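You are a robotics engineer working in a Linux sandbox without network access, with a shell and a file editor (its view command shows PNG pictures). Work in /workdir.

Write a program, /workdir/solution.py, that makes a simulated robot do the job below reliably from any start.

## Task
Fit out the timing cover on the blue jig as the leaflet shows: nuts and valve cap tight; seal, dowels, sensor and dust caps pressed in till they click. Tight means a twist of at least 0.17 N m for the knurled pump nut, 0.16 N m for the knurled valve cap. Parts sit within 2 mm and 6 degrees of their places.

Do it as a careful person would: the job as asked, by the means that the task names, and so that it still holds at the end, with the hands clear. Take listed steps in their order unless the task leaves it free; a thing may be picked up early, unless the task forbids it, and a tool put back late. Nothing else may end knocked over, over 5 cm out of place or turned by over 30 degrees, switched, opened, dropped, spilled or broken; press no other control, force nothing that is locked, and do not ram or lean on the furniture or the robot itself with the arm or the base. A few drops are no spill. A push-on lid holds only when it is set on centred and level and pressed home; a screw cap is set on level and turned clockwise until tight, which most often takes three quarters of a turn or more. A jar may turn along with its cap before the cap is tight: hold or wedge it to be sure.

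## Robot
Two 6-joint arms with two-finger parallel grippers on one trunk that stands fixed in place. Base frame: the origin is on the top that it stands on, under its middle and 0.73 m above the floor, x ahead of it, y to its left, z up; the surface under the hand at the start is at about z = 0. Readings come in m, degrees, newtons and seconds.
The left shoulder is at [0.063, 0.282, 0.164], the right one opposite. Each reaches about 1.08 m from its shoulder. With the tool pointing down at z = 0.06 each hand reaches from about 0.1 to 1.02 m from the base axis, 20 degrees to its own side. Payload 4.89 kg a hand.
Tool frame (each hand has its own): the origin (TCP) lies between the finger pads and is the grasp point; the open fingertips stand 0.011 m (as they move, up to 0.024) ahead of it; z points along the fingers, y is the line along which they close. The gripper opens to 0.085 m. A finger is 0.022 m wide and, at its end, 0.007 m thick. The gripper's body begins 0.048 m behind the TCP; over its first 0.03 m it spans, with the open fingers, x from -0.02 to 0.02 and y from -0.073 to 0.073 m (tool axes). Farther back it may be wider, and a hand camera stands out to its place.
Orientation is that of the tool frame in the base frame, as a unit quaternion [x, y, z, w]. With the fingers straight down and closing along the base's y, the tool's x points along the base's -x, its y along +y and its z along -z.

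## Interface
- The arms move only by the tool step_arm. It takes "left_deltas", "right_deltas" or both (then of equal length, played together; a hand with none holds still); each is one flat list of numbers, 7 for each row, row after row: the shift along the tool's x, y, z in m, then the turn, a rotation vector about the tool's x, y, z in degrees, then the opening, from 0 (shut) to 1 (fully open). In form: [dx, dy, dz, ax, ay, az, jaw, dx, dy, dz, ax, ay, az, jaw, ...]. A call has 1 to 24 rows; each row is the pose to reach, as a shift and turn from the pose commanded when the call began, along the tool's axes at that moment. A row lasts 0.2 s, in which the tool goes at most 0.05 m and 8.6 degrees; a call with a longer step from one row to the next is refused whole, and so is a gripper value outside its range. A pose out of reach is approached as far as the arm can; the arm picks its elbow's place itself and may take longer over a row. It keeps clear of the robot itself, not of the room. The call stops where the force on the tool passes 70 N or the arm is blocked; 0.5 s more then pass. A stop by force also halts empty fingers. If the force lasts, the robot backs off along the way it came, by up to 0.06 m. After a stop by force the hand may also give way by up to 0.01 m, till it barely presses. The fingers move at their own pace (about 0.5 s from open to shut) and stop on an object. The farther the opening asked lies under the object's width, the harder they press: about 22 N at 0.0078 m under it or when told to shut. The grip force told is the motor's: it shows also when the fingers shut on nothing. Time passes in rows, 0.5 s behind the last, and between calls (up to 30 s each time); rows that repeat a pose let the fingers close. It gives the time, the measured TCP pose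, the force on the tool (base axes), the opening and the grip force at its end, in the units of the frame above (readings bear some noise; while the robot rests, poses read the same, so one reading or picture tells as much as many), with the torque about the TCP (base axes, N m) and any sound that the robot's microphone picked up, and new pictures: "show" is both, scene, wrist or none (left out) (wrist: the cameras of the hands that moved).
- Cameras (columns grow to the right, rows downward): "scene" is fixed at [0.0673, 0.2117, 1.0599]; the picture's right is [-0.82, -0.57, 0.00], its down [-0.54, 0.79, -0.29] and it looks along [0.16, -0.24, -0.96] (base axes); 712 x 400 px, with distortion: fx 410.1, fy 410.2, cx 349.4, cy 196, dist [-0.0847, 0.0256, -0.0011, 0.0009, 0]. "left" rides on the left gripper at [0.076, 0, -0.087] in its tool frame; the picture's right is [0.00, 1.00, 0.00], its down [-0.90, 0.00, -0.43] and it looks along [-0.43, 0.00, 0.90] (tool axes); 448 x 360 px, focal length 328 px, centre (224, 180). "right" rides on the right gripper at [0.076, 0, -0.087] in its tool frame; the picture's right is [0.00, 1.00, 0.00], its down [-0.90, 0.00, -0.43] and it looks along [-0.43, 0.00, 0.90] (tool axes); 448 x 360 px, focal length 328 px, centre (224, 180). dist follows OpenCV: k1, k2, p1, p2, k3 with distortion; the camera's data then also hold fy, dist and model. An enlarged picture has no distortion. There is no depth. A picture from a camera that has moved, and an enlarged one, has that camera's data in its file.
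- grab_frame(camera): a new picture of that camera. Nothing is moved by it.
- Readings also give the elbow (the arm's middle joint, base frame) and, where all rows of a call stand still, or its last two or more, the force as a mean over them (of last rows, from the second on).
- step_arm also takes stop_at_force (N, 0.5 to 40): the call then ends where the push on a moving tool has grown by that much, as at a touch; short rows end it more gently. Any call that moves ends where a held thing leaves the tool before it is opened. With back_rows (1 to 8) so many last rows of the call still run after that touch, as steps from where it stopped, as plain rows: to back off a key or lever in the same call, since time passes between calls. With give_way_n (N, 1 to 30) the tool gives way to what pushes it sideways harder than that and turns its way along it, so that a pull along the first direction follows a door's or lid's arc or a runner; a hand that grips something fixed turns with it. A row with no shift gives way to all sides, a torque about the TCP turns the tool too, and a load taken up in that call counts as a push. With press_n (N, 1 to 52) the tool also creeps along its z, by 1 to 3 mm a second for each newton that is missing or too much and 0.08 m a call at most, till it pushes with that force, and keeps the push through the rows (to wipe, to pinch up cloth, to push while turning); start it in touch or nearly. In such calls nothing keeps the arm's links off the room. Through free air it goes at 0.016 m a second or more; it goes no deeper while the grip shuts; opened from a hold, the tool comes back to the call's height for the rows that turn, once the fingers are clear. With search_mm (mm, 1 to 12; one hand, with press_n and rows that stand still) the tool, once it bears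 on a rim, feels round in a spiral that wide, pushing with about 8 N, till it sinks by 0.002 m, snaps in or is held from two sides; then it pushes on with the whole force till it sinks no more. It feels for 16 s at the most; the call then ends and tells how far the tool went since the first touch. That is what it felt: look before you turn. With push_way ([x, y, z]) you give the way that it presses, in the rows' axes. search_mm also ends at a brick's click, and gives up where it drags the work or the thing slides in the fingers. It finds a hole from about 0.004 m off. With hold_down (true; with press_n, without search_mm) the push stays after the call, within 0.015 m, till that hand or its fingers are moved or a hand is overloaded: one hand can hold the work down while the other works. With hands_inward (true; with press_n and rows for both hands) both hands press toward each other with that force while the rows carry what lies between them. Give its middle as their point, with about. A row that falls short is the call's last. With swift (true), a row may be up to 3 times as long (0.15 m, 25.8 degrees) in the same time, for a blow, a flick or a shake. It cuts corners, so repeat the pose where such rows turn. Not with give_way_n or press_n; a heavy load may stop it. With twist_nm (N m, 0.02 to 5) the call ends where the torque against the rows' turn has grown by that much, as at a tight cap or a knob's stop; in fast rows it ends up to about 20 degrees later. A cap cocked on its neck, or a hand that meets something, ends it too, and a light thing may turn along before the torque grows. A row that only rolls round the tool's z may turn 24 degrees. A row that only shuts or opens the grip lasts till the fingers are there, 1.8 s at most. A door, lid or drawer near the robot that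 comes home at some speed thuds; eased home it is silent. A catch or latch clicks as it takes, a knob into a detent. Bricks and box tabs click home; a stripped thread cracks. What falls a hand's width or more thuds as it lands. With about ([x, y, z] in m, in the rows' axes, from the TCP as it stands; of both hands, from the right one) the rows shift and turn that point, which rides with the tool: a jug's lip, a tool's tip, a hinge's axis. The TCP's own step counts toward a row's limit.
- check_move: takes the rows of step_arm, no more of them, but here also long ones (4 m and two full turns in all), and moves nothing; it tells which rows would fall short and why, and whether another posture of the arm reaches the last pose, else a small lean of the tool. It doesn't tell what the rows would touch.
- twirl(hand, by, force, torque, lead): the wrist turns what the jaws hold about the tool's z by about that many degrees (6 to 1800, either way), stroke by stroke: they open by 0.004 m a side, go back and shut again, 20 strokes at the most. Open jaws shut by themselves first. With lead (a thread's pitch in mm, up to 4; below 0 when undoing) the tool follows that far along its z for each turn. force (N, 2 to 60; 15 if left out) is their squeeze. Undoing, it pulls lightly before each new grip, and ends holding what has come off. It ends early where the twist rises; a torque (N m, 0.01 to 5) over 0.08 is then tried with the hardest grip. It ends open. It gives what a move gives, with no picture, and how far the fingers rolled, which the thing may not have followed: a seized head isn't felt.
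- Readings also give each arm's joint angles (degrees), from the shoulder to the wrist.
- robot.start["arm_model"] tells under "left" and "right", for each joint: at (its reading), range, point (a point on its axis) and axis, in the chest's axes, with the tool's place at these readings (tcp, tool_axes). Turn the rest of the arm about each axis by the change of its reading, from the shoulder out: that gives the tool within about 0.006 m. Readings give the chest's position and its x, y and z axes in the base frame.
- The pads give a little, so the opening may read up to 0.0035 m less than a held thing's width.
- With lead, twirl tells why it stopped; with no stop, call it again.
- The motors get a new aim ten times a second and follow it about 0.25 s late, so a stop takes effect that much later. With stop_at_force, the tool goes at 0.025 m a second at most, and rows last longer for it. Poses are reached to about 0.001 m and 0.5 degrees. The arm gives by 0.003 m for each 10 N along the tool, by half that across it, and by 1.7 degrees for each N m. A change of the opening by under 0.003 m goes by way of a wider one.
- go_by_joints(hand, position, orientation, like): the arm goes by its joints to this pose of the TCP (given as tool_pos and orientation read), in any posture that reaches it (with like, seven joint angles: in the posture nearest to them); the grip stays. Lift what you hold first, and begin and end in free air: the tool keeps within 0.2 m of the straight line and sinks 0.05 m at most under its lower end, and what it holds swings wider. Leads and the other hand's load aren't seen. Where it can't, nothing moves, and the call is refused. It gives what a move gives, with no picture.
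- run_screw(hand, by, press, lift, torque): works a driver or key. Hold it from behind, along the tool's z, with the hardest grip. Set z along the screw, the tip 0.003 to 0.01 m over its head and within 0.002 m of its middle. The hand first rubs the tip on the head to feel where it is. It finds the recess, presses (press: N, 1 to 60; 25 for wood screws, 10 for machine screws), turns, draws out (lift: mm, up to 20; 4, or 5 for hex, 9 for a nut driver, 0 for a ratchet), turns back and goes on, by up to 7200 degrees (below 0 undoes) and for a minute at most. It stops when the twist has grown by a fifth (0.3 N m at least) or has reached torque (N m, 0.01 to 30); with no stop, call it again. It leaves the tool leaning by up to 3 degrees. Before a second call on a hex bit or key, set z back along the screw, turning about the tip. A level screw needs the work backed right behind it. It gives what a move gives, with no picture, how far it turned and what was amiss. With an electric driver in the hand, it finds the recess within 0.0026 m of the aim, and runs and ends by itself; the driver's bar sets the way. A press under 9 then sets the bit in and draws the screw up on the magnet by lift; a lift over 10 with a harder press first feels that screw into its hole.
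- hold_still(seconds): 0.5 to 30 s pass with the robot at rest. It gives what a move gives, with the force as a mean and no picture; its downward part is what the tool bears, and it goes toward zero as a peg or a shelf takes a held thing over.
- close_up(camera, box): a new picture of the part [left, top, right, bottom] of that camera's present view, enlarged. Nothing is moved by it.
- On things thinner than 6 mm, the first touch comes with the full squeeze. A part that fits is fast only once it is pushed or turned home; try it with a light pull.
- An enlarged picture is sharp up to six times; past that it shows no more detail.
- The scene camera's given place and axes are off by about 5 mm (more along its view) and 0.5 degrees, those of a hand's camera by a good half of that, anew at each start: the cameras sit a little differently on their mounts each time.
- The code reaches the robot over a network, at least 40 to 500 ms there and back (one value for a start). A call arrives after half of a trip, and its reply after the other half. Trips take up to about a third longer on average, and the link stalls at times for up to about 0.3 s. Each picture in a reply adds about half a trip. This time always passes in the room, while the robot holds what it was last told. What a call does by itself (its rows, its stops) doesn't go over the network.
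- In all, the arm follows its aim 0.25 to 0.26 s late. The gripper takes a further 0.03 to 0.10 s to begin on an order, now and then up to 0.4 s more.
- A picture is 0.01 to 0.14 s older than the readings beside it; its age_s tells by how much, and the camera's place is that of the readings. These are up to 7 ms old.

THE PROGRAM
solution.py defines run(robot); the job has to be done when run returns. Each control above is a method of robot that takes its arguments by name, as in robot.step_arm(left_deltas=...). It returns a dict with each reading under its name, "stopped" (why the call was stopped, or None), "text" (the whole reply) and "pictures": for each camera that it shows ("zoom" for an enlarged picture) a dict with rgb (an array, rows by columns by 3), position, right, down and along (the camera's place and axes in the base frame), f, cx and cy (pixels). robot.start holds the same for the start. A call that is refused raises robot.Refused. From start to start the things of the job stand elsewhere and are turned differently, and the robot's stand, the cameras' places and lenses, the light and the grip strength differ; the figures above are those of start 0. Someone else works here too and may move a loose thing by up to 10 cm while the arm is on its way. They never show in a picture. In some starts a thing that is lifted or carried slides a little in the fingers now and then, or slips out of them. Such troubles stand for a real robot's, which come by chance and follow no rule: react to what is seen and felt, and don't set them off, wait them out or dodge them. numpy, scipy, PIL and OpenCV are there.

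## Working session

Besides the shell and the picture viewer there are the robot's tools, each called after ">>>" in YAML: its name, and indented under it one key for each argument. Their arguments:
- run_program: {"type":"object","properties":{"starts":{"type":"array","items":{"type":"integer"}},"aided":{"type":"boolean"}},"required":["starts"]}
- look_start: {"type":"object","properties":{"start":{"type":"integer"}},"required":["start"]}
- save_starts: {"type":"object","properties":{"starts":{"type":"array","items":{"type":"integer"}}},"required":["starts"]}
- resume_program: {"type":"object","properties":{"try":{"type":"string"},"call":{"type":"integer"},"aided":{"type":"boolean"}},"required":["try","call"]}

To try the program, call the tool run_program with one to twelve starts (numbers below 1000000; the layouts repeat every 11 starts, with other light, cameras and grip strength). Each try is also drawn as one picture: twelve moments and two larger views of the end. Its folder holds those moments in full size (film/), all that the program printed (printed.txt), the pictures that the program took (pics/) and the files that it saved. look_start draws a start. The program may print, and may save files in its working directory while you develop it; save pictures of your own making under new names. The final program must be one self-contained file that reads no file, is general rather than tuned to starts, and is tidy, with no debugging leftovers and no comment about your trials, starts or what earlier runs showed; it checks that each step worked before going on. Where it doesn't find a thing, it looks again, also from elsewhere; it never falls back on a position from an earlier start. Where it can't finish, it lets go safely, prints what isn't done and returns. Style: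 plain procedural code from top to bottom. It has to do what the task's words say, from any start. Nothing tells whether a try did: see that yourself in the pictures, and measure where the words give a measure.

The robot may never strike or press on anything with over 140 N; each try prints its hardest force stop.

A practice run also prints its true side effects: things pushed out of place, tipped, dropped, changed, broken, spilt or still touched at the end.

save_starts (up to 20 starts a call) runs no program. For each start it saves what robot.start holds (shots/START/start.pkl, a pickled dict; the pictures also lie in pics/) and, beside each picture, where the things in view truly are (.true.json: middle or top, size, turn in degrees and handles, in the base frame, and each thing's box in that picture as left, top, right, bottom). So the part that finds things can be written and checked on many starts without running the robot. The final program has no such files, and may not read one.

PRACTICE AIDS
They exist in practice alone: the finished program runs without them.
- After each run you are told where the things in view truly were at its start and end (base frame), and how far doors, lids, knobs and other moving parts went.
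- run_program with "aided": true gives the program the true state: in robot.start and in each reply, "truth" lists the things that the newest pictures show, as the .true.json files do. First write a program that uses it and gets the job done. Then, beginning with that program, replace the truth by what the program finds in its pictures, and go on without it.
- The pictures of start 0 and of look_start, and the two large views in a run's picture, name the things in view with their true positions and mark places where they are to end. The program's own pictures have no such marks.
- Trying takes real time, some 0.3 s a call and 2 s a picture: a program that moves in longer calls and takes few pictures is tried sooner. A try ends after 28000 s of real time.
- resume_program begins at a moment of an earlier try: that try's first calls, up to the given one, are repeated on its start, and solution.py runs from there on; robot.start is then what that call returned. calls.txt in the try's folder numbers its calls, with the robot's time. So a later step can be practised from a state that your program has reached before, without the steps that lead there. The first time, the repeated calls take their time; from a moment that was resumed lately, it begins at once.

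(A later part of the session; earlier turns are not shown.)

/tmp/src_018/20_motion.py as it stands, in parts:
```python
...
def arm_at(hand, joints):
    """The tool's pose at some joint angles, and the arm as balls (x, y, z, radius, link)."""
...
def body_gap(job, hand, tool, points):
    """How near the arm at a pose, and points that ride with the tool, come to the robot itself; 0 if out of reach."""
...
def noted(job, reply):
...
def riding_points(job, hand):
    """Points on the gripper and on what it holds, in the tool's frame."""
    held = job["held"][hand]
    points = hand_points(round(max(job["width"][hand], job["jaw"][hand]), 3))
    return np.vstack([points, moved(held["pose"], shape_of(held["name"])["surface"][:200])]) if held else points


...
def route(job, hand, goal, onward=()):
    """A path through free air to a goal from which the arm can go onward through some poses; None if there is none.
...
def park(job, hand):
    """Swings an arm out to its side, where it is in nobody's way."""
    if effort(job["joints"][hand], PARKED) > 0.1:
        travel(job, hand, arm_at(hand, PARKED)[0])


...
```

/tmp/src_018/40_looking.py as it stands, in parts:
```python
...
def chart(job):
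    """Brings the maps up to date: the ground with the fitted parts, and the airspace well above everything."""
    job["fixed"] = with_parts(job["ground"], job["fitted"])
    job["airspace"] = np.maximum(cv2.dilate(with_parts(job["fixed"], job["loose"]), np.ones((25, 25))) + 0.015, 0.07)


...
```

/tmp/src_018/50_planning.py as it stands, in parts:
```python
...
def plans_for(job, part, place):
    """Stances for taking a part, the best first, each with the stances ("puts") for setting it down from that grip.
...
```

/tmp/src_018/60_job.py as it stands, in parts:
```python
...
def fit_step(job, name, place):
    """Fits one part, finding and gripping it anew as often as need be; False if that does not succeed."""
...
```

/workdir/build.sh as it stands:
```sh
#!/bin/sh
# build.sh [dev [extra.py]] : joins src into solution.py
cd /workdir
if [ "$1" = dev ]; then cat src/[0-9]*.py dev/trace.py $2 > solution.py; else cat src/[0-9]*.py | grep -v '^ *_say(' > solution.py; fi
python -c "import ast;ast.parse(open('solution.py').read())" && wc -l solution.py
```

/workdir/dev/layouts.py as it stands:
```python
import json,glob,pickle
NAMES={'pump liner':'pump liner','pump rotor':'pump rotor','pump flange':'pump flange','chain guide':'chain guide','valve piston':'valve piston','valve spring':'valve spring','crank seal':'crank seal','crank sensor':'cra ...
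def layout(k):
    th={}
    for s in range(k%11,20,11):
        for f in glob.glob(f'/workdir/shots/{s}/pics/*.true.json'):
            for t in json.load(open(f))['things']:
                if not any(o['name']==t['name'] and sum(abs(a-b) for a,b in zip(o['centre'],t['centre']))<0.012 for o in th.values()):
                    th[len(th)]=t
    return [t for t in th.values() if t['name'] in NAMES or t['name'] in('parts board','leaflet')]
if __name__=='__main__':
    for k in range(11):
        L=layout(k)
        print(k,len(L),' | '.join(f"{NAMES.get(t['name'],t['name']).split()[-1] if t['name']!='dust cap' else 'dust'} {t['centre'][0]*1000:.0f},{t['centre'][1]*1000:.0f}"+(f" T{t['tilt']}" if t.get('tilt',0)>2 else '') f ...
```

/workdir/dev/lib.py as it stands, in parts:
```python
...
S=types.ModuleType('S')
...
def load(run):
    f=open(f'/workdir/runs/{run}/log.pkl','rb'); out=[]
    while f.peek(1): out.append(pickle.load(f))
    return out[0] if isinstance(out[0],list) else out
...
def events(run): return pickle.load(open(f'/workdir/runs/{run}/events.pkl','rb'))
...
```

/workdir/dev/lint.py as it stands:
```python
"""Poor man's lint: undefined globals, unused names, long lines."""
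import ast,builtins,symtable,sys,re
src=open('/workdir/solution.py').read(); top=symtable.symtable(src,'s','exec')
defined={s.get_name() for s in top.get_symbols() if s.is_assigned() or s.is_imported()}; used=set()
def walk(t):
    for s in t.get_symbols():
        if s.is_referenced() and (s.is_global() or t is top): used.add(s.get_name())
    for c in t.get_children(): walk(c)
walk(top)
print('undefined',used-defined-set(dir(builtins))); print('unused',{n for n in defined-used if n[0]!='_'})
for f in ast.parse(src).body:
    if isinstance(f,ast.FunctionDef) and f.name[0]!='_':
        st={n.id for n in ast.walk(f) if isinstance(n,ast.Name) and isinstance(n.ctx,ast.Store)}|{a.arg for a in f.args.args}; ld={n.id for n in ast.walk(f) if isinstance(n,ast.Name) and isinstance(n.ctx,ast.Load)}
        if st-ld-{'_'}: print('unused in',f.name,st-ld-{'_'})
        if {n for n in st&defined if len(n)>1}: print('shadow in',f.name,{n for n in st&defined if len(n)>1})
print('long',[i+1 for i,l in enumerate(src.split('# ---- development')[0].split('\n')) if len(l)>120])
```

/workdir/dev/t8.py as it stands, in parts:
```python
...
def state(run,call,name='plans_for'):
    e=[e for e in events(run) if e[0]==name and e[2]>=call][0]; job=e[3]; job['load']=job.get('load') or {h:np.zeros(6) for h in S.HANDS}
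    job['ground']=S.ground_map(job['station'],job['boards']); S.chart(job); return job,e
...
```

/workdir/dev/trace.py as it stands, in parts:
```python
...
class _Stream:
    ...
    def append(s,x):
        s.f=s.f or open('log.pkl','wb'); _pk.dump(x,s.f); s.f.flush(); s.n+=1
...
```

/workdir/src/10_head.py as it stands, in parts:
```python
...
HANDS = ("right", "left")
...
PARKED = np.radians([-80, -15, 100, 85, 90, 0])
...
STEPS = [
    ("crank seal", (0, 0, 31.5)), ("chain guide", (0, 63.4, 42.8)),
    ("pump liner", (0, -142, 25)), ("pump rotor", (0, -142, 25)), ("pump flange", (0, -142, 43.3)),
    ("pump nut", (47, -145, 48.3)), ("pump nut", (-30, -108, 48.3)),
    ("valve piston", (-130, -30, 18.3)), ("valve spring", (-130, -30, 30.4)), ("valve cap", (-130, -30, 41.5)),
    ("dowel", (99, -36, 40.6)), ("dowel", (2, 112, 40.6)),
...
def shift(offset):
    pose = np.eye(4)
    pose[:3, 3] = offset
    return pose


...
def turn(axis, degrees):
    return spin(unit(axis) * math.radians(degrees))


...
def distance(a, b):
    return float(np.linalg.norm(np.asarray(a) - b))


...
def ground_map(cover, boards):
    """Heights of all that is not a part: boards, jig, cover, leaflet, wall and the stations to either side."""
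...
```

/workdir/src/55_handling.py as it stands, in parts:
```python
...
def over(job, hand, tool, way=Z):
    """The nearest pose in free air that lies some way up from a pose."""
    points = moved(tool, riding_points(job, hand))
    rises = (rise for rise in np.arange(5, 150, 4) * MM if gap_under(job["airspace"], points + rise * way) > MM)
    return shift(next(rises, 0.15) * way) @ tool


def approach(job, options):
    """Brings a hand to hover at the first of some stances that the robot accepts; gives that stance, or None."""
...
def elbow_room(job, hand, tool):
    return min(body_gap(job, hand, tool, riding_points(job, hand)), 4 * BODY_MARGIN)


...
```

```bash
cd /workdir; cat src/40_looking.py; grep -n "PARKED\|JOINT_RANGE\|^LINKS\|^ARM_BASE\|^POST\|BODY_MARGIN" -A1 src/10_head.py; cat dev/r1.py; cat dev/t8.py
```

```text
# ------------------------------------------------------------------------------------------------------ looking

def view_from(job, hand, tool, point=None, focal=FOCAL, centre=PICTURE / 2):
    """What is known of a hand camera's view at a pose of the tool, short of the picture.

    If it is meant for one point, no part of the robot that lies beyond that point counts as being in the way.
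    """
    view = {"hand": hand, "given tool": tool, "given f": focal, "centre": centre, "width": job["width"][hand]}
    view, joints = calibrated(job, view), joints_for(hand, tool)
    arm, eye = arm_at(hand, job["joints"][hand] if joints is None else joints)[1], view["camera"][:3, 3]
    balls = np.vstack([arm[arm[:, 4] <= 4, :4], body_beside(job, hand)])
    if point is not None:
        balls = balls[np.linalg.norm(balls[:, :3] - eye, axis=1) < distance(point, eye)]
    return dict(view, open=open_mask(view, balls))


def given_tool(job, hand, picture):
    """The tool's pose as a picture's data have it; notes by how much that is off from the readings."""
    camera = np.eye(4)
    camera[:3] = np.column_stack([picture[key] for key in ("right", "down", "along", "position")])
    tool = shift(camera[:3, 3]) @ spin(rotation_of(camera)) @ inverse(MOUNT)
    job["offsets"][hand].append(departure(job["felt"][hand], tool))
    return tool


def take_view(job, hand, point=None, radius=None):
    """A picture from a hand's camera: all of its view, or an enlargement of what lies within a radius of a point."""
    if radius is None:
        picture = call(job, "grab_frame", camera=hand)["pictures"][hand]
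    else:
        view = view_from(job, hand, job["tool"][hand])
        half = np.clip(FOCAL * radius / moved(inverse(view["camera"]), point)[2] / PICTURE[1], 1 / 12, 1 / 2) * PICTURE
        middle = np.clip(project(view, point), half, PICTURE - half)
        box = np.rint(np.r_[middle - half, middle + half]).astype(int).tolist()
        picture = call(job, "close_up", camera=hand, box=box)["pictures"]["zoom"]
    centre = np.array([picture["cx"], picture["cy"]])
    view = view_from(job, hand, given_tool(job, hand, picture), point, picture["f"], centre)
    return dict(view, rgb=np.asarray(picture["rgb"]))


def aimed(point, yaw, pitch, away):
    """The tool's pose when its camera looks at a point from some way away, at a pitch from straight down."""
    attitude = turn(Z, yaw) @ turn(Y, angle_between(MOUNT[:3, 2], Z) - pitch) @ DOWN
    return shift(point - moved(attitude @ MOUNT, away * Z)) @ attitude


def chart(job):
    """Brings the maps up to date: the ground with the fitted parts, and the airspace well above everything."""
    job["fixed"] = with_parts(job["ground"], job["fitted"])
    job["airspace"] = np.maximum(cv2.dilate(with_parts(job["fixed"], job["loose"]), np.ones((25, 25))) + 0.015, 0.07)


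def use(job, hand):
    """Gets the other arm out of the way."""
    park(job, other_hand(hand))
    return hand


def look_at(job, hand, point, radius, earlier):
    """An enlarged view of a point from close by, from another side than the earlier views; None if there is none."""
    around = point + level_points(circle(0, 0, radius / MM / 2, 8), 4)
    points, options = riding_points(job, hand), []
    for yaw, pitch, away in itertools.product(range(0, 360, 20), (-10, 8, 25, 42, 55), (0.2, 0.28)):
        tool = aimed(point, yaw, pitch, away)
        if is_clear(job, hand, tool, points, job["airspace"], 3 * BODY_MARGIN):
            gaze = (tool @ MOUNT)[:3, 2]
            apart = min([angle_between(gaze, point - view["camera"][:3, 3]) for view in earlier] + [42])
            options.append((effort(job["joints"][hand], joints_for(hand, tool)) + 15 * away - 0.25 * apart
                            + 0.02 * abs(pitch - 25), tool))
    options = [(cost - 12 * in_sight(view_from(job, hand, tool, point), around, job["fixed"]).mean(), tool)
               for cost, tool in sorted(options, key=lambda option: option[0])[:60]]
    for _, tool in sorted(options, key=lambda option: option[0])[:8]:
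        if travel(job, hand, tool):
            return take_view(job, hand, point, radius)
    return None


def nearest_hands(job, point):
    return sorted(job["hands"], key=lambda hand: distance(moved(MIRROR[hand], ARM_BASE), point))


def look_down_on(job, point):
    """A wide view of a point from high above it, or None."""
    hand = use(job, nearest_hands(job, point)[0])
    heading = point - moved(MIRROR[hand], ARM_BASE)
    for pitch in (0, 20):
        if travel(job, hand, aimed(point, math.degrees(math.atan2(heading[1], heading[0])), pitch, 0.5)):
            view = take_view(job, hand)
            job["lens"][hand]["grey"] = bench_grey([view], blank_map())
            return calibrated(job, view)
    return None


def find_jig(job):
    """Sweeps the bench from the middle outward till the cover shows; gives its pose, or None."""
    views = []
    for x, y in itertools.product((0.35, 0.5), (-0.12, 0.12, 0.45, -0.45, 0.8, -0.8)):
        views += filter(None, [look_down_on(job, np.array([x, y, 0]))])
        cover = find_cover(views)
        if cover is not None:
            if distance(cover[:2, 3], (x, y)) > 0.08:
                views += filter(None, [look_down_on(job, cover[:3, 3])])
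            return find_cover(views)
    return None


def bench_points(job):
    """A grid of the places where a part may lie."""
    points = map_points(job["fixed"][::20, ::20], 20 * MM).reshape(-1, 3)
    x, y, z = moved(inverse(job["station"]), points).T / MM
    feet = np.min([np.hypot(*(points[:, :2] / MM - foot[:2]).T) - foot[3] for foot in FEET], 0)
    return points[(BENCH_DEPTH[0] < x) & (x < BENCH_DEPTH[1]) & (BENCH_SIDES[0] < y) & (y < BENCH_SIDES[1])
                  & (feet > 5) & ((x < LEAFLET_FOOT) | (z < BOARD_TOP + 1))]


def sweep(job, hand, wanted, views):
    """Adds wide views from one hand till each wanted point that it can see has been seen from two sides."""
    targets, options = wanted + 10 * MM * Z, []
    set_jaw(job, use(job, hand), FULL_WIDTH)
    for spot, yaw, pitch in itertools.product(np.unique(np.rint(wanted[:, :2] / 0.1), axis=0) * 0.1,
                                              range(0, 360, 45), (5, 30)):
        tool = aimed(np.r_[spot, 0], yaw, pitch, 0.33)
        if is_clear(job, hand, tool, riding_points(job, hand), job["airspace"], 3 * BODY_MARGIN):
            options.append((tool, joints_for(hand, tool), sight_lines(job, view_from(job, hand, tool), targets)))
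    lines = [sight_lines(job, view, targets) for view in views] + [0 * targets]
    while options:
        cosines = np.einsum("anc,bnc->nab", lines, lines)
        unseen, settled = ~cosines.any((1, 2)), ((cosines != 0) & (cosines < 0.95)).any((1, 2))
        mean = unit(np.sum(lines, 0))
        gains = np.array([line.any(1) @ (unseen + 0.4 * (~settled & ((line * mean).sum(1) < 0.94)))
                          for *_, line in options])
        if gains.max() < 4:
            break
        tool, *_ = options.pop((gains / [3 + effort(job["joints"][hand], option[1]) for option in options]).argmax())
        if travel(job, hand, tool):
            views.append(take_view(job, hand))
            lines.append(sight_lines(job, views[-1], targets))


def sight_lines(job, view, points):
    """The direction from which a view shows each point well; zero where it does not."""
    lines = points - view["camera"][:3, 3]
    framed = (abs(project(view, points) - PICTURE / 2) < PICTURE / 2 - 18).all(1)
    good = framed & in_sight(view, points, job["fixed"]) & (np.linalg.norm(lines, axis=1) < 0.45)
    return unit(lines) * good[:, None]


def calibrate(job, hand, views):
    """Finds how a hand's camera sits, and where the cover is for that arm, from views all round the cover."""
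    cover, views = job["station"], [view for view in views if view["hand"] == hand]
    for _ in range(2):
        for x, y, roll, pitch in CALIBRATION_VIEWS:
            point = moved(cover, np.array([x, y, COVER_TOP]) * MM)
            tools = [aimed(point, yaw, pitch, 0.2) for yaw in range(0, 360, 15)]
            tools = [tool for tool in tools if is_clear(job, hand, tool, riding_points(job, hand), job["airspace"])]
            tools.sort(key=lambda tool: abs(joints_for(hand, tool)[5] - math.radians(roll)))
            if any(travel(job, hand, tool) for tool in tools[:3]):
                views.append(take_view(job, hand))
        job["lens"][hand]["grey"] = bench_grey(views, job["fixed"])
        lens, cover, share = fit_lens(job["lens"][hand], cover, [calibrated(job, view) for view in views])
        if share > 0.4:
            job["lens"][hand], job["cover"][hand] = lens, cover
            break
    return views


def still_needed(job):
    return [name for name, _ in STEPS[len(job["fitted"]):]]


def survey(job, wanted):
    """Looks over some points of the bench, each with the nearer hand, and notes the boards and loose parts there.

    Gives the likely spots for each colour.
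    """
    views = []
    for hand in sorted(job["hands"], key=lambda hand: -effort(job["joints"][hand], PARKED)):
        own = wanted[[nearest_hands(job, point)[0] == hand for point in wanted]]
        if len(own):
            sweep(job, hand, own, views)
        if hand not in job["cover"]:
            views = [view for view in views if view["hand"] != hand] + calibrate(job, use(job, hand), views)
    job["hands"] = list(job["cover"])
    views = [calibrated(job, view) for view in views]
    if job["boards"] is None and job["hands"]:
        job["station"] = job["cover"][nearest_hands(job, job["station"][:3, 3])[0]]
        job["boards"] = find_boards(views, job["station"])
        job["ground"] = ground_map(job["station"], job["boards"])
    job["loose"] = [part for part in job["loose"] if cdist([part["pose"][:2, 3]], wanted[:, :2]).min() > 0.02]
    chart(job)
    names = still_needed(job)
    for part in job["loose"]:
        if part["name"] in names and part["score"] > PROVEN:
            names.remove(part["name"])
    spots = likely_spots(views, job["fixed"], wanted)
    job["loose"] += spot_parts(names, views, job["fixed"], wanted, spots, job["loose"], job["mistaken"] + job["fitted"])
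    chart(job)
    return spots


def hunches(job, name, spots):
    """Vague sightings of a part at the first few of some spots that nothing known accounts for."""
    known = [part for part in job["loose"] + job["fitted"] if part["score"] > PROVEN]
    known += [part for part in job["mistaken"] if part["name"] == name]
    return [dict(name=name, pose=shift(spot - 8 * MM * Z), score=CHANCE)
            for spot in spots if not any(covers(part, spot, 12 * MM) for part in known)][:5]


def inspect(job, sighting):
    """Looks closely at a sighting and replaces it with what is there; None if that is no such part."""
    name, spot = sighting["name"], middle_of(sighting["name"], sighting["pose"])
    radius, views, part = shape_of(name)["radius"], [], dict(score=0)
    spread = 14 * MM + 0.6 * radius * (sighting["score"] <= CHANCE)
    hand = use(job, nearest_hands(job, spot)[0])
    job["jaw"][hand] = FULL_WIDTH
    for count in range(3):
        views += filter(None, [look_at(job, hand, spot, radius + spread, views)])
        if count and len(views) > 1:
            part = dict(locate(name, views, job["fixed"], spot, spread, fine=True), hand=hand)
            if not CHANCE < part["score"] < SURE:
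                break
    job["loose"] = without(job["loose"], [sighting])
    proven = part["score"] > PROVEN and not twins_of(part, job["fitted"])
    if proven:
        job["loose"] = [other for other in job["loose"] if not overlap(part, other)] + [part]
    elif sighting["score"] < SURE:
        job["mistaken"].append(sighting)
    chart(job)
    return part if proven else None


def find(job, name):
    """A loose part of a kind, seen from close by; where it is gone, looks around that place and then everywhere."""
    for reach in (0, 0.14, 0.3, 2.0, 2.0):
        job["mistaken"] = [] if reach == 0.3 else job["mistaken"]
        wanted = bench_points(job)
        wanted = wanted[np.linalg.norm((wanted - job["last seen"].get(name, X))[:, :2], axis=1) < reach]
        spots = survey(job, wanted)[PARTS[name]["colour"]] if len(wanted) else []
        sightings = [part for part in job["loose"] if part["name"] == name] + hunches(job, name, spots)
        for sighting in sorted(sightings, key=lambda part: -part["score"]):
            part = inspect(job, sighting)
            if part:
                return part
            if sighting["score"] > PROVEN:
                job["last seen"][name] = sighting["pose"][:3, 3]
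    return None
24:ARM_BASE = np.array([0.06, -0.42, 0])
25:LINKS = np.array([  # length, overhang before and beyond, radius
26-    (0.164, -0.02, 0, 0.066), (0.138, 0, 0.02, 0.06), (0.425, 0, 0, 0.052), (0.131, 0.01, -0.02, 0.056),
--
28:JOINT_RANGE = np.radians([(-150, 150), (-55, 100), (14, 157.5), (-60, 268), (25, 155), (-170, 170)])
29:PARKED = np.radians([-80, -15, 100, 85, 90, 0])
30:POST = np.array([(0, 0, 0.02, 0.055), (0, 0, 0.07, 0.05), (0, 0, 0.12, 0.05)]
31-                + [(-0.04 - 0.015 * k, 0, 0.12 + 0.05 * k, 0.04) for k in range(12)])
--
37:FULL_WIDTH, BODY_MARGIN, MAX_ROWS, STEEP = 0.085, 0.01, 24, 56
38-PITCHES = [*range(-165, 181, 15), -52, 52]
from t8 import *
np.set_printoptions(precision=0,suppress=True,linewidth=200)
job,e=state('019_start404',179); part,place=e[4]; part=min(job['loose'],key=lambda p:S.distance(p['pose'][:3,3],part['pose'][:3,3]))
plans=S.plans_for(job,part,place); job['joints']={h:S.PARKED for h in S.HANDS}
for h in S.HANDS: job['tool'][h]=S.arm_at(h,S.PARKED)[0]
S.can_follow=lambda *a:True
def gaps(hand,tool,points):
    joints=S.joints_for(hand,tool)
    if not S.in_range(joints): return 'range',None if joints is None else np.degrees(joints)
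    arm, body = S.arm_at(hand, joints)[1], S.body_beside(job, hand)
    riding = np.column_stack([S.moved(tool, points[::5]), np.full(len(points[::5]), 0.01)])
    pairs = [(arm, body[:15]),(arm, body[15:]), (riding, body), (riding, arm[arm[:, 4] <= 4]), (arm[arm[:, 4] >= 5], arm[arm[:, 4] <= 2])]
    return np.array([(S.cdist(a[:, :3], b[:, :3]) - a[:, 3:4] - b[:, 3]).min() for a, b in pairs])*1000,np.degrees(joints)
print(job['width'],job['jaw'])
for p in plans[:3]:
    h=p['hand']; job['jaw'][h]=p['opening']; pts=S.riding_points(job,h); print(h,p['grip']['pitch'],round(p['cost']),'tool',*gaps(h,p['tool'],pts),'hover',*gaps(h,p['hover'],pts))
    for way in (S.Z,-p['hover'][:3,2]):
        en=S.over(job,h,p['hover'],way); print('   ',en[:3,3]*1000,*gaps(h,en,pts),S.is_clear(job,h,en,pts,job['airspace']),S.route(job,h,en) is not None)
seen=set()
for g in S.grips_of('chain guide'):
    if abs(g['pitch'])<56 and (g['pitch'],g['width']) not in seen:
        seen.add((g['pitch'],g['width']))
        for h in S.HANDS:
            for az in (0,180):
                t=part['pose']@S.turn(S.Z,az)@g['tool']; print(h,g['pitch'],az,round(g['width']*1000),*gaps(h,t,S.hand_points(.039)))
"""t8.py RUN:call ... replans from the state before a plans_for event"""
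from lib import *
def state(run,call,name='plans_for'):
    e=[e for e in events(run) if e[0]==name and e[2]>=call][0]; job=e[3]; job['load']=job.get('load') or {h:np.zeros(6) for h in S.HANDS}
    job['ground']=S.ground_map(job['station'],job['boards']); S.chart(job); return job,e
def show(job,part,place):
    t=time.time(); plans=S.plans_for(job,part,place); t=time.time()-t
    if not plans: return print(part['name'],'NO PLAN',f'{t:.0f}s')
    p=plans[0]; q=p['puts'][0]
    print(f"{part['name']} T{tilt(part['pose']):.0f} {p['hand']} pitch {p['grip']['pitch']} w{p['grip']['width']*1000:.0f} tilt{p['grip']['tilt']} grip {p['grip']['cost']:.0f} lean {S.angle_between(p['tool'][:3,2],-S.Z):.0f} open {p['opening']*1000:.0f} gap {S.body_gap(job,p['hand'],p['tool'],S.hand_points(.03))*1000:.0f} put {q['cost']:.0f} {'seat' if 'seat' in q else np.round(q['spot']*1000)} total {p['cost']:.0f} n{len(plans)} {t:.0f}s"); return p
if __name__=='__main__':
  for spec in sys.argv[1:]:
    run,call=spec.replace('_','_start').split(':'); job,e=state(run,int(call)); part,place=e[4]
    part=min(job['loose'],key=lambda p:S.distance(p['pose'][:3,3],part['pose'][:3,3])); print(spec,end=' '); p=show(job,part,place)
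```

```bash
cd /workdir; ./build.sh dev >/dev/null; cd dev; cat > r2.py <<'EOF'
from t8 import *
np.set_printoptions(precision=0,suppress=True,linewidth=200)
job,e=state('019_start404',179); part,place=e[4]; part=min(job['loose'],key=lambda p:S.distance(p['pose'][:3,3],part['pose'][:3,3]))
S.can_follow=lambda *a:True
print(part['pose'][:3,3]*1000, np.degrees(np.arctan2(part['pose'][1,0],part['pose'][0,0])))
for head in (-80,-110,-140):
    S.PARKED[0]=np.radians(head); job['refused']=[]
    job['joints']={h:S.PARKED for h in S.HANDS}
    for h in S.HANDS: job['tool'][h]=S.arm_at(h,S.PARKED)[0]
    t=time.time(); plans=S.plans_for(job,part,place); print(head,len(plans),round(time.time()-t,1),S.arm_at('left',S.PARKED)[0][:3,3]*1000)
    for p in plans[:4]:
        h=p['hand']; job['jaw'][h]=p['opening']; pts=S.riding_points(job,h)
        en=max((S.over(job,h,p['hover'],way) for way in (S.Z,-p['hover'][:3,2])),key=lambda t:S.elbow_room(job,h,t))
        print('  ',h,p['grip']['pitch'],round(p['cost']),[round(S.body_gap(job,h,t,pts)*1000) for t in (p['tool'],p['hover'],en)],S.route(job,h,en) is not None, 'seat' in p['puts'][0])
EOF
python r2.py; ls ../runs/019_start404/film | head -20
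```

```text
[ 96. 284.   0.] -11.429389559739633
-80 16 1.4 [258. 771. 367.]
   right -30 53 [11, -9, -10] False True
   right -30 55 [10, -9, -10] False True
   right -30 55 [10, -9, -10] False True
   right -30 55 [12, -9, -10] False True
-110 111 1.2 [ 56. 823. 367.]
   right 15 36 [15, 23, 26] True True
   right 15 37 [12, 20, 23] True True
   right 15 37 [18, 26, 30] True True
   right 15 37 [15, 23, 27] True True
-140 111 1.5 [-145.  767.  367.]
   right 15 37 [15, 23, 26] True True
   right 15 37 [12, 20, 23] True True
   right 15 37 [18, 26, 30] True True
   right 15 37 [15, 23, 27] True True
00_0s.png
01_48s.png
02_106s.png
03_146s.png
04_262s.png
05_402s.png
06_622s.png
07_816s.png
08_1012s.png
09_1191s.png
10_1467s.png
11_1795s.png
```

View /workdir/runs/019_start404/film.png

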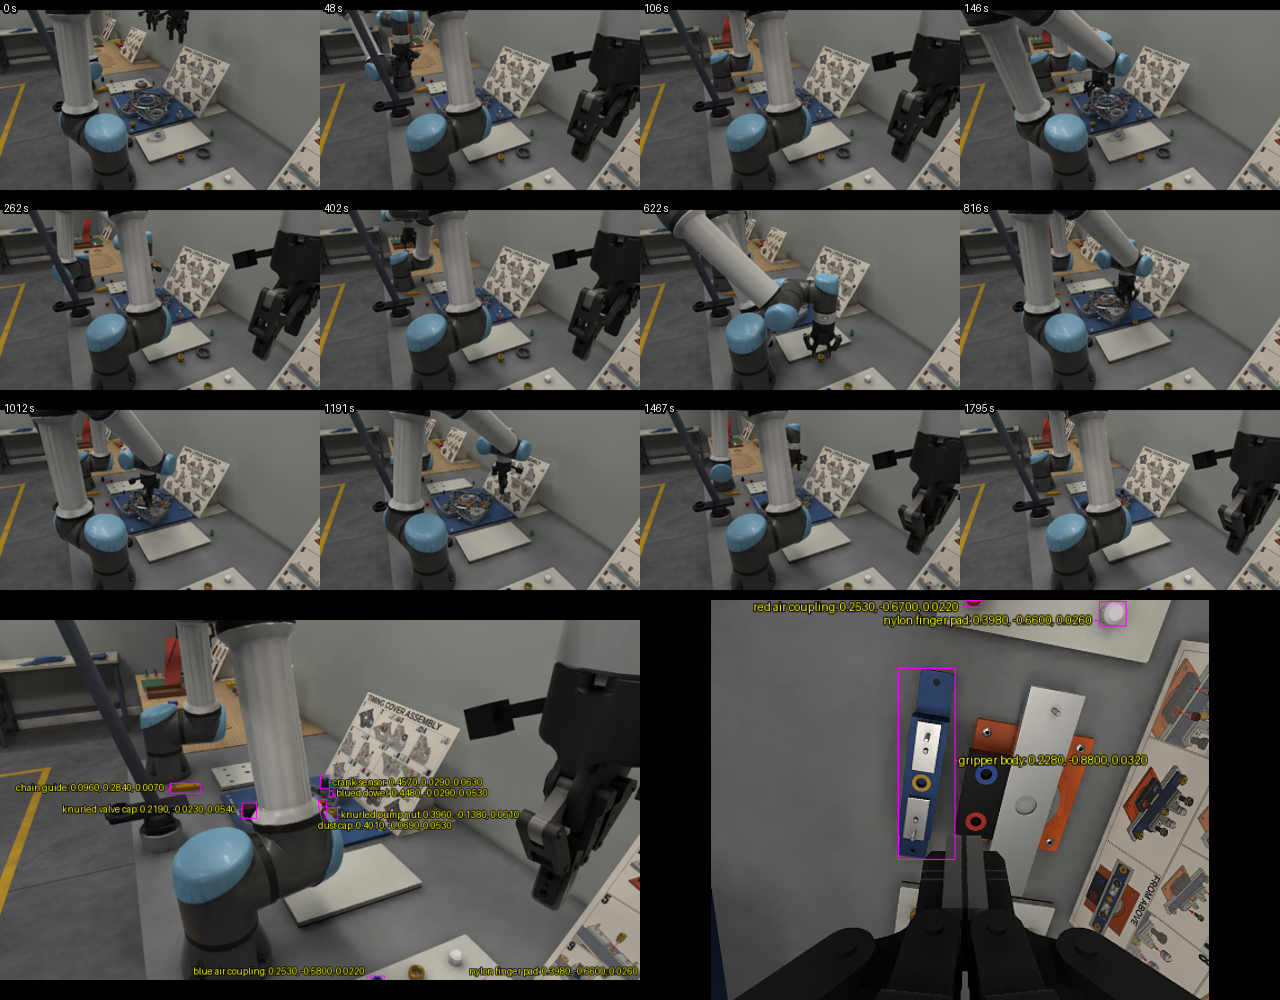

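```bash
cd /workdir/dev; cat > r3.py <<'EOF'
from t8 import *
job,e=state('019_start404',179); part,place=e[4]; part=min(job['loose'],key=lambda p:S.distance(p['pose'][:3,3],part['pose'][:3,3]))
S.can_follow=lambda *a:True; S.follow=lambda *a:True; S.creep=lambda *a,**k:False; S.pick_up=lambda *a:True
S.PARKED[0]=np.radians(float(sys.argv[1])); job['joints']={h:S.PARKED for h in S.HANDS}
for h in S.HANDS: job['tool'][h]=S.arm_at(h,S.PARKED)[0]
raw=lambda f: getattr(f,'__wrapped__',f)
def take(job,part,place):
    for _ in range(3):
        plans=S.plans_for(job,part,place)
        if not plans: return '.'
        plan=S.approach(job,plans)
        if plan: return plan['hand'][0]
    return 'x'
t=time.time()
for r in (115,145,175):
    row=[]
    for a in (-110,-80,-50,-20,10):
        s=''
        for yaw in (0,60,120):
            p=dict(part,pose=S.shift((.06+r/1000*np.cos(np.radians(a)),.42+r/1000*np.sin(np.radians(a)),0))@S.turn(S.Z,yaw)); job['loose']=[p]; job['refused']=[]; S.chart(job)
            s+=take(job,p,place)
        row.append(s)
    print(sys.argv[1],r,*row,round(time.time()-t),flush=True)
EOF
cd ..; ./build.sh >/dev/null; cd dev; head -20 lib.py; (timeout 240 python r3.py -80 > /tmp/a80.txt 2>&1 &) ; timeout 240 python r3.py -115; cat /tmp/a80.txt
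```

```text
"""Loads src/*.py into one module S; helpers to turn logs into views."""
import glob,types,pickle,time,sys
import numpy as np,cv2
from util import sheet
from layouts import NAMES,layout
S=types.ModuleType('S')
for f in sorted(glob.glob('/workdir/src/[0-9]*.py')):
    exec(compile(open(f).read(),f,'exec'),S.__dict__)
MM=S.MM
def load(run):
    f=open(f'/workdir/runs/{run}/log.pkl','rb'); out=[]
    while f.peek(1): out.append(pickle.load(f))
    return out[0] if isinstance(out[0],list) else out
def blank_job(): return dict(tool={},felt={},load={},heard=[],offsets={h:[] for h in S.HANDS},joints={},width={},lens={h:dict(mount=S.MOUNT,scale=1.0,grey=None) for h in S.HANDS})
S._say=lambda *a:None
def oldviews(run,log=None):
    log=log or load(run); job=blank_job(); out=[]
    for i,(n,k,r,_) in enumerate(log):
        S.noted(job,r)
        if n in('grab_frame','close_up') and k['camera']!='scene':
-115 115 .rr .rr r.r l.r l.. 24
-115 145 rrr rrr rrr ... lll 43
-115 175 rrr rrr rrr ... lll 57
-80 115 .rr .rr ..l l.l l.. 22
```

```bash
sleep 10; cat /tmp/a80.txt; cd /workdir/dev; (timeout 240 python r3.py -100 > /tmp/a100.txt 2>&1 &) ; timeout 240 python r3.py -145; cat /tmp/a80.txt /tmp/a100.txt
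```

```text
-80 115 .rr .rr ..l l.l l.. 22
-145 115 .rr .rr r.r r.r l.. 35
-145 145 rrr rrr rrr ... llr 72
-145 175 rrr rrr rrr ... llr 100
-80 115 .rr .rr ..l l.l l.. 22
-100 115 .rr .rr ..l l.l l.. 33
```

```bash
sleep 45; cat /tmp/a80.txt /tmp/a100.txt; ps aux | grep r3.py | head
```

```text
-80 115 .rr .rr ..l l.l l.. 22
-80 145 lrr .rr lrl ... lll 206
-80 175 rrr rrr lr. ... lll 218
-100 115 .rr .rr ..l l.l l.. 33
-100 145 rrr rrr rrr ... lll 103
-100 175 rrr rrr rrr ... lll 117
agent    14078  0.0  0.0   4320  2604 ?        S    08:40   0:00 grep r3.py
```

```bash
cd /workdir; grep -n "def ground_map" -A22 src/*.py; sed -n 1,75p src/10_head.py; ls shots; python - <<'EOF'
import glob,json
for d in sorted(glob.glob('/workdir/shots/*'))[:22]:
    seen=set()
    for f in glob.glob(d+'/pics/*.true.json'):
        j=json.load(open(f)); j=j if isinstance(j,list) else j.get('things',j)
        for t in j:
            c=t.get('centre') or t.get('top'); s=t.get('size')
            if c and s and c[2]+s[2]/2>0.13 and 'leaflet' not in t['name']: seen.add((t['name'],tuple(c),tuple(s)))
    print(d[-3:],seen)
EOF
```

```text
src/10_head.py:348:def ground_map(cover, boards):
src/10_head.py-349-    """Heights of all that is not a part: boards, jig, cover, leaflet, wall and the stations to either side."""
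src/10_head.py-350-    heights = blank_map()
src/10_head.py-351-    for board in boards:
src/10_head.py-352-        paint(heights, board, BOARD, BOARD_TOP)
src/10_head.py-353-    paint(heights, cover, JIG, JIG_TOP)
src/10_head.py-354-    paint(heights, cover, COVER, COVER_TOP)
src/10_head.py-355-    heights[cv2.erode(heights, np.ones((11, 11))) > COVER_FLOOR * MM] = COVER_FLOOR * MM
src/10_head.py-356-    for outline in RIBS + [circle(0, 0, DISH_RADIUS)]:
src/10_head.py-357-        paint(heights, cover, outline, RIB_TOP)
src/10_head.py-358-    for x, y, top, radius, *_ in sorted(BOSSES + STUMPS, key=lambda boss: boss[2]) + HOLLOWS:
src/10_head.py-359-        paint(heights, cover, circle(x, y, radius), top)
src/10_head.py-360-    for x, y, top, radius in FEET:
src/10_head.py-361-        paint(heights, np.eye(4), circle(x, y, radius), top)
src/10_head.py-362-    rows, columns = np.ogrid[:heights.shape[0], :heights.shape[1]]
src/10_head.py-363-    x, y = (np.float32(a * rows + offset / MM) + np.float32(b * columns)
src/10_head.py-364-            for a, b, _, offset in (inverse(cover) @ shift(np.r_[MAP_CORNER, 0]))[:2])
src/10_head.py-365-    beyond = (y < BENCH_SIDES[0] - 20) | (y > BENCH_SIDES[1] + 100)
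src/10_head.py-366-    sloped = (x > LEAFLET_FOOT) & (beyond | (y > LEAFLET_SIDES[0]) & (y < LEAFLET_SIDES[1]))
src/10_head.py-367-    heights[sloped] = np.minimum((x[sloped] - LEAFLET_FOOT) / LEAFLET_RUN, 1) * LEAFLET_TOP * MM + 12 * MM
src/10_head.py-368-    heights[beyond] = np.maximum(heights[beyond], np.where(abs(y[beyond]) > 720, 0.12, 0.045))
src/10_head.py-369-    heights[x > WALL] = 2.0
src/10_head.py-370-    return heights
"""Fits out the timing cover on the blue jig, in the order of its leaflet.

The hand cameras find the jig and are calibrated on the cover's own features. Each part is then found by its shape
and colour, stood upright if need be, carried to its seat, set in, pressed or screwed home, and checked.
Poses are 4 x 4 matrices in the base frame, in metres; the tables of dimensions are in millimetres.
"""
import functools
import itertools
import math
import re

import cv2
import numpy as np
from scipy import ndimage
from scipy.spatial.distance import cdist
from scipy.spatial.transform import Rotation

MM = 0.001
X, Y, Z = np.eye(3)

# The robot. The figures are those of the right arm; the left one is its mirror image.
HANDS = ("right", "left")
MIRROR = {"right": np.eye(4), "left": np.diag([1.0, -1.0, 1.0, 1.0])}
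ARM_BASE = np.array([0.06, -0.42, 0])
LINKS = np.array([  # length, overhang before and beyond, radius
    (0.164, -0.02, 0, 0.066), (0.138, 0, 0.02, 0.06), (0.425, 0, 0, 0.052), (0.131, 0.01, -0.02, 0.056),
    (0.392, 0, 0, 0.04), (0.127, 0.02, 0, 0.041), (0.1, 0.02, 0, 0.041), (0.242, 0.02, -0.1, 0.041)])
JOINT_RANGE = np.radians([(-150, 150), (-55, 100), (14, 157.5), (-60, 268), (25, 155), (-170, 170)])
PARKED = np.radians([-80, -15, 100, 85, 90, 0])
POST = np.array([(0, 0, 0.02, 0.055), (0, 0, 0.07, 0.05), (0, 0, 0.12, 0.05)]
                + [(-0.04 - 0.015 * k, 0, 0.12 + 0.05 * k, 0.04) for k in range(12)])
FEET = [(60, -420, 20, 76), (60, 420, 20, 76), (0, 0, 50, 50)]  # x, y, top, radius
FINGER = [  # half width, thickness, nearest and farthest distance from the tip
    (0.011, 0.007, 0, 0.006), (0.011, 0.014, 0.006, 0.038), (0.02, 0.032, 0.038, 0.058)]
HAND_BOXES = [((-0.02, 0.02), (-0.07, 0.07), (-0.095, -0.05)), ((-0.038, 0.038), (-0.038, 0.038), (-0.1, -0.065)),
              ((0.04, 0.1), (-0.025, 0.025), (-0.125, -0.075)), ((-0.055, -0.03), (-0.025, 0.025), (-0.125, -0.085))]
FULL_WIDTH, BODY_MARGIN, MAX_ROWS, STEEP = 0.085, 0.01, 24, 56
PITCHES = [*range(-165, 181, 15), -52, 52]
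DOWN = np.diag([-1.0, 1.0, -1.0, 1.0])
MOUNT = np.array([[0, -0.90283, -0.43, 0.0763], [1, 0, 0, 0], [0, -0.43, 0.90283, -0.0866], [0, 0, 0, 1]])
FOCAL, PICTURE = 327.7, np.array([448, 360])

# The work station, measured from the point of the bench under the cover's crank bore.
JIG = [(-162, -207), (182, -207), (182, 173), (-162, 173)]
COVER = [(170, 3), (170, -17), (129, -26), (69, -103), (58, -152), (-21, -198), (-55, -198), (-75, -168),
         (-90, -99), (-130, -99), (-152, -55), (-152, -10), (-116, 7), (-68, 67), (-39, 117), (-36, 157)]
BOLT_BOSSES = [(158, -7), (118, -19), (88, -60), (57, -98), (-34, -185), (-61, -168), (-83, -89), (-122, -86),
               (-108, -4), (-57, 58), (-26, 139), (30, 94), (98, 45), (-98, -50)]
BOSSES = [(x, y, 40.6, 8.7, 4.05) for x, y in BOLT_BOSSES] + [  # x, y, top, outer radius, inner radius
    (0, 0, 42.2, 50, 42.5), (0, -142, 43.2, 34, 27.3), (-130, -30, 51, 12.6, 10.4), (108, 22, 51, 12.9, 8.8),
    (99, -36, 50.7, 11.1, 6.3), (2, 112, 50.7, 11.1, 6.3), (52, -76, 50.8, 12, 7.4), (-102, -82, 50.8, 12, 7.4)]
STUMPS = [(47, -145, 43, 9.5), (-30, -108, 43, 9.5), (47, -145, 63.5, 3), (-30, -108, 63.5, 3),  # x, y, top, radius
          (32, 60, 42.5, 7.5), (-32, 60, 42.5, 7.5), (32, 60, 59, 3.5), (-32, 60, 59, 3.5), (-130, -30, 41, 17),
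          (-95, -12, 34, 10), (76, 88, 34, 6.5), (104, -75, 34, 6.5), (-58, 100, 34, 6.5), (-92, -142, 34, 6.5),
          (-144, -189, 14, 7), (-144, 155, 14, 7), (164, -189, 14, 7), (164, 155, 14, 7)]
HOLLOWS = [(0, 0, 31, 42), (0, 0, 12, 33), (0, -142, 25, 27), (-130, -30, 20, 10)]  # x, y, floor, radius
RIBS = [[(-43, -76), (-41, -178)], [(-61, -71), (-64, -160)], [(-71, -60), (-138, -69)], [(85, 5), (150, 3)]]
JIG_TOP, COVER_FLOOR, COVER_TOP, RIB_TOP, DISH_RADIUS = 12, 17, 40.6, 37, 84
LEAFLET_FOOT, LEAFLET_RUN, LEAFLET_TOP, LEAFLET_SIDES, WALL = 190, 135, 270, (-235, 201), 390
BENCH_SIDES, BENCH_DEPTH = (-525, 560), (-340, 270)
BOARD, BOARD_TOP = [(-140, -80), (140, -80), (140, 80), (-140, 80)], 15
CALIBRATION_VIEWS = [(70, -20, -130, 25), (-70, -40, -50, 42), (10, -100, 20, 25), (0, 50, 70, 42),  # x, y, roll, pitch
                     (-50, -70, 140, 25)]

# Maps of the bench have rows along x and columns along y.
MAP_CORNER, MAP_SIZE = np.array([-0.3, -1.4]), np.array([1.3, 2.8])

# Colours as ranges of ln(red / green), ln(green / blue) and ln(brightness / that of the bench).
COLOURS = {
    "red": [(0.55, 9), (-0.2, 0.3), (-9, 9)],
    "brown": [(0.22, 0.9), (0.02, 0.45), (-9, 9)],
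    "yellow": [(0.08, 0.7), (0.45, 9), (-9, 9)],
    "green": [(-9, -0.18), (0.12, 9), (-9, 9)],
    "blue": [(-9, -0.18), (-9, -0.36), (-9, 9)],
    "pale blue": [(-9, -0.07), (-9, -0.13), (-9, 9)],
0
1
10
11
12
13
14
15
16
17
18
19
2
3
4
5
6
7
8
9
s/0 set()
s/1 set()
/10 set()
/11 set()
/12 set()
/13 set()
/14 set()
/15 set()
/16 set()
/17 set()
/18 set()
/19 set()
s/2 set()
s/3 set()
s/4 set()
s/5 set()
s/6 set()
s/7 set()
s/8 set()
s/9 set()
```

```bash
cd /workdir; sed -i 's/^PARKED = np.radians(\[-80,/PARKED = np.radians([-115,/' src/10_head.py; cat dev/trace.py; cd dev; python - <<'EOF'
from lib import *
for e in events('019_start404')[:40]: print(e[0],e[1],e[2],end=' | ')
EOF
```

```text
# ---- development only: records calls and traces functions
import pickle as _pk, time as _tm, traceback as _tb
class _Stream:
    def __init__(s): s.n=0; s.f=None
    def __len__(s): return s.n
    def append(s,x):
        s.f=s.f or open('log.pkl','wb'); _pk.dump(x,s.f); s.f.flush(); s.n+=1
_FINE=0; _LOG=_Stream(); _TXT=[]; _JOB={}; _T=[0.0]
def _fmt(v):
    if isinstance(v,dict) and 'name' in v and 'pose' in v:
        return f"<{v['name']} {v.get('score',0):.2f} {np.round(middle_of(v['name'],v['pose'])*1000,1).tolist()} T{angle_between(v['pose'][:3,2],Z):.1f}>"
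    if isinstance(v,dict) and 'puts' in v:
        return f"<plan {v['hand']} pitch{v['grip']['pitch']} w{v['grip']['width']*1000:.0f} tilt{v['grip']['tilt']} grip{v['grip']['cost']:.1f} cost{v['cost']:.1f} put{v['puts'][0]['cost']:.1f} drop{v['puts'][0].get('drop')} stroke{v['puts'][0].get('stroke')}>"
    if isinstance(v,dict): return '<view>' if 'camera' in v else '{}'
    if isinstance(v,np.ndarray): return str(np.round(np.r_[v[:3,3]*1000,angle_between(v[:3,2],Z)],1).tolist()) if v.shape==(4,4) else str(np.round(v,4 if abs(v).max()<1 and _FINE else 1).tolist()) if v.size<7 else f'a{v.shape}'
    if isinstance(v,(list,tuple)):
        n=1 if v and isinstance(v[0],dict) and 'name' not in v[0] else 25
        return '['+', '.join(_fmt(x) for x in v[:n])+(f' ..{len(v)}' if len(v)>n else '')+']'
    if isinstance(v,(float,np.floating)): return f'{v:.4f}'
    return str(v)
def _say(*a): _TXT.append(f"[{len(_LOG)-1} {_T[0]:.0f}s] "+' '.join(_fmt(x) for x in a))
def _light(v):
    if isinstance(v,dict): return {k:_light(x) for k,x in v.items() if k not in('robot','airspace','ground','fixed','views','rgb','open')}
    if isinstance(v,(list,tuple)): return type(v)(_light(x) for x in v[:3 if len(v) and isinstance(v[0],dict) and 'hover' in v[0] else 40])
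    return v
_EV=[]
def _trace(name):
    f=globals()[name]
    def g(*a,**k):
        n=len(_LOG); t=_tm.process_time(); before=_light(_JOB.get('job',{}))
        if name in _ENTER: _say('>>',name,*[x for x in a if x is not _JOB.get('job')])
        r=f(*a,**k)
        if name=='new_job': _JOB['job']=r; return r
        _say(name,*[x for x in a if x is not _JOB.get('job') and name not in('spot_parts','fit_lens')],'->',r,f'(from {n}, cpu {_tm.process_time()-t:.1f})')
        _EV.append((name,n,len(_LOG),before,_light([x for x in a if x is not _JOB.get('job') and not(isinstance(x,np.ndarray) and x.size>1e5)]),_light(r)))
        return r
    globals()[name]=g
class _Rec:
    def __init__(s,robot): s.r=robot; s.start=robot.start; s.Refused=robot.Refused; _LOG.append(('start',{},robot.start,0))
    def __getattr__(s,n):
        f=getattr(s.r,n)
        def g(**k):
            t=_tm.time()
            if _T[0]>globals().get('_LIMIT',3200): raise RuntimeError('time limit')
            try: r=f(**k)
            except s.Refused as e:
                _LOG.append((n,k,{'text':'REFUSED '+str(e),'stopped':None},0)); _say('REFUSED',n,str(e)); raise
            _LOG.append((n,k,r,_tm.time()-t)); _T[0]=r.get('t',_T[0])
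            if n=='check_move' and 'fall short' in r['text']: _say('   check:',r['text'][:170])
            elif n not in('check_move','grab_frame','close_up'):
                extra=[l for l in r['text'].split('\n') if not l.startswith(('t:','left_','right_','chest','left joints','right joints'))]
                hand=k.get('hand') or ('left' if 'left_deltas' in k else 'right')
                opts={a:b for a,b in k.items() if 'deltas' not in a and a!='swift'}
                if extra or opts: _say('  ',n,str(opts)[:90],np.array(r[hand+'_tool_pos'])*1000,'F',np.array(r[hand+'_contact_force']),'Tz',r[hand+'_torque'][2],'w',r[hand+'_gripper_width'],' | '.join(extra).replace("the force on the tool changed by as much as was asked; the commanded pose now lies on the row's line, as far along as the tool got",'touch')[:330])
            return r
        return g
_ENTER=('fit_step',)
for _n in 'new_job find_jig fit_lens find_boards spot_parts inspect plans_for pick_up check_hold install set_in put_down press_home screw_home feel_top fit_step'.split():
    if _n in globals(): _trace(_n)
def _save():
    import resource; _say('maxrss',resource.getrusage(0).ru_maxrss//1024,'cpu',round(_tm.process_time()))
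    _pk.dump(_EV,open('events.pkl','wb')); open('trace.txt','w').write('\n'.join(_TXT)+'\n')
_fit=fit_step
def fit_step(job,name,place):
    if not _fit(job,name,place): print('FAILED',name); job['fitted'].append(dict(name='dowel',pose=shift((.7,1.3,0)),score=1.))
    _save(); return True
_run=run
def run(robot):
    try: (globals().get('_dev') or _run)(_Rec(robot))
    except Exception: _say(_tb.format_exc()); print(_tb.format_exc()[-700:])
    finally:
        _save()
find_jig 1 11 | fit_lens 76 76 | fit_lens 123 123 | find_boards 123 123 | spot_parts 123 123 | inspect 123 131 | plans_for 131 131 | pick_up 134 138 | check_hold 141 142 | set_in 142 151 | feel_top 153 161 | install 138 161 | fit_step 123 161 | inspect 161 167 | spot_parts 174 174 | inspect 174 180 | plans_for 180 180 | plans_for 182 182 | spot_parts 192 192 | spot_parts 217 217 | inspect 217 223 | plans_for 223 223 | plans_for 225 225 | spot_parts 235 235 | spot_parts 260 260 | inspect 260 266 | plans_for 266 266 | plans_for 268 268 | fit_step 161 268 | inspect 268 274 | plans_for 274 274 | pick_up 277 281 | check_hold 284 285 | set_in 285 295 | feel_top 297 302 | install 281 302 | fit_step 268 302 | inspect 302 308 | plans_for 308 308 | pick_up 311 315 | 
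```

```bash
cd /workdir/dev; cat > mk8.py <<'EOF'
"""mk8.py RUN k n : harness resuming at the k-th fit_step, for n steps -> x8.py"""
from lib import *
import base64,zlib
e=[e for e in events(sys.argv[1]) if e[0]=='fit_step'][int(sys.argv[2])]
open('x8.py','w').write(f'''
import base64,zlib
def _dev(robot):
    job=_pk.loads(zlib.decompress(base64.b64decode({base64.b64encode(zlib.compress(pickle.dumps(e[3])))!r})))
    job['robot']=robot; _JOB['job']=job; job['ground']=ground_map(job['station'],job['boards']); chart(job); noted(job,robot.start)
    for name,place in STEPS[{sys.argv[2]}:][:{sys.argv[3]}]: fit_step(job,name,place)
    for hand in HANDS: park(job,hand); print(hand,np.degrees(job['joints'][hand]).round())
'''); print('call',e[1]-1)
EOF
python mk8.py 019_start404 1 1; cd ..; ./build.sh dev dev/x8.py
```

```text
call 160
2217 solution.py
```

>>> resume_program:
  try: "019_start404"
  call: 160

```text
start 404: the program ran to its end; ended at 392 s after 72 calls; force stops 0; side effects: none; picture: runs/022_start404/film.png
truly, at the start (base frame, m): pump liner middle [0.409, -0.44, 0.009], turned 43.0 degrees; pump rotor middle [0.448, -0.188, 0.034], turned -113.0 degrees; pump flange middle [0.288, -0.269, 0.024], turned -35.0 degrees; chain guide middle [0.157, 0.308, 0.015], turned -97.0 degrees; valve piston middle [0.496, -0.115, 0.033], turned -38.0 degrees; valve spring middle [0.515, -0.356, 0.014], turned -91.0 degrees; crank seal middle [0.412, 0.259, 0.03], turned 165.0 degrees; crank sensor middle [0.196, 0.472, 0.022], turned -34.0 degrees; knurled valve cap middle [0.161, -0.264, 0.013], turned -152.0 degrees; blued dowel middle [0.506, 0.271, 0.013], turned 51.0 degrees; blued dowel middle [0.28, 0.209, 0.013], turned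 -27.0 degrees; dust cap middle [0.249, 0.426, 0.011], turned -150.0 degrees; dust cap middle [0.151, 0.102, 0.011], turned 119.0 degrees; knurled pump nut middle [0.311, -0.434, 0.013], turned 46.0 degrees; knurled pump nut middle [0.213, -0.168, 0.025], turned -3.0 degrees; leaflet middle [0.637, -0.01, 0.133], turned -90.0 degrees
truly, at the end (base frame, m): pump liner middle [0.409, -0.44, 0.009], turned 43.0 degrees; chain guide middle [0.349, 0.07, 0.05], turned -90.0 degrees; valve spring middle [0.515, -0.356, 0.014], turned -91.0 degrees; crank seal middle [0.349, 0.007, 0.046], turned 135.0 degrees; crank sensor middle [0.196, 0.472, 0.022], turned -34.0 degrees; blued dowel middle [0.28, 0.209, 0.013], turned -27.0 degrees; dust cap middle [0.249, 0.426, 0.011], turned -150.0 degrees; gripper body middle [0.228, -0.88, 0.032], turned -90.0 degrees
right [-115.  -15.  100.   85.   90.   -0.]
left [-115.  -15.  100.   85.   90.    0.]
```

```bash
cd /workdir; ./build.sh; python dev/lint.py; grep -n "_say\|truth\|pickle\|open(" solution.py; cp solution.py /tmp/solution_023.py; rm -rf /tmp/src_023; cp -r src /tmp/src_023; df -h /workdir | tail -1
```

```text
2130 solution.py
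undefined set()
unused {'run'}
shadow in edges_of {'run'}
shadow in joints_for {'run'}
long []
/dev/vda        252G  9.4G   72G  12% /
```

```bash
cd /workdir; grep -n "\brun\b" src/*.py
```

```text
src/10_head.py:265:    """Short pieces of a skin's edges; each row holds the middle, the run and the normals of the two faces."""
src/10_head.py:272:            run = (high - low) / count
src/10_head.py:273:            rows.append(np.stack([low + (k + 0.5) * run, run, normal, np.roll(normal, 1, axis=0)], 1))
src/20_motion.py:41:    run = math.cos(dip) * ahead - math.sin(dip) * Z
src/20_motion.py:42:    out, up = (centre - wrist * run) @ ahead, centre[2] - wrist * run[2]
src/20_motion.py:50:                     math.atan2(np.linalg.det([run, z, x]), -run @ x)])
src/20_motion.py:154:    """The rows that lead through some poses, with turns that run on past half a circle."""
src/60_job.py:90:def run(robot):
```

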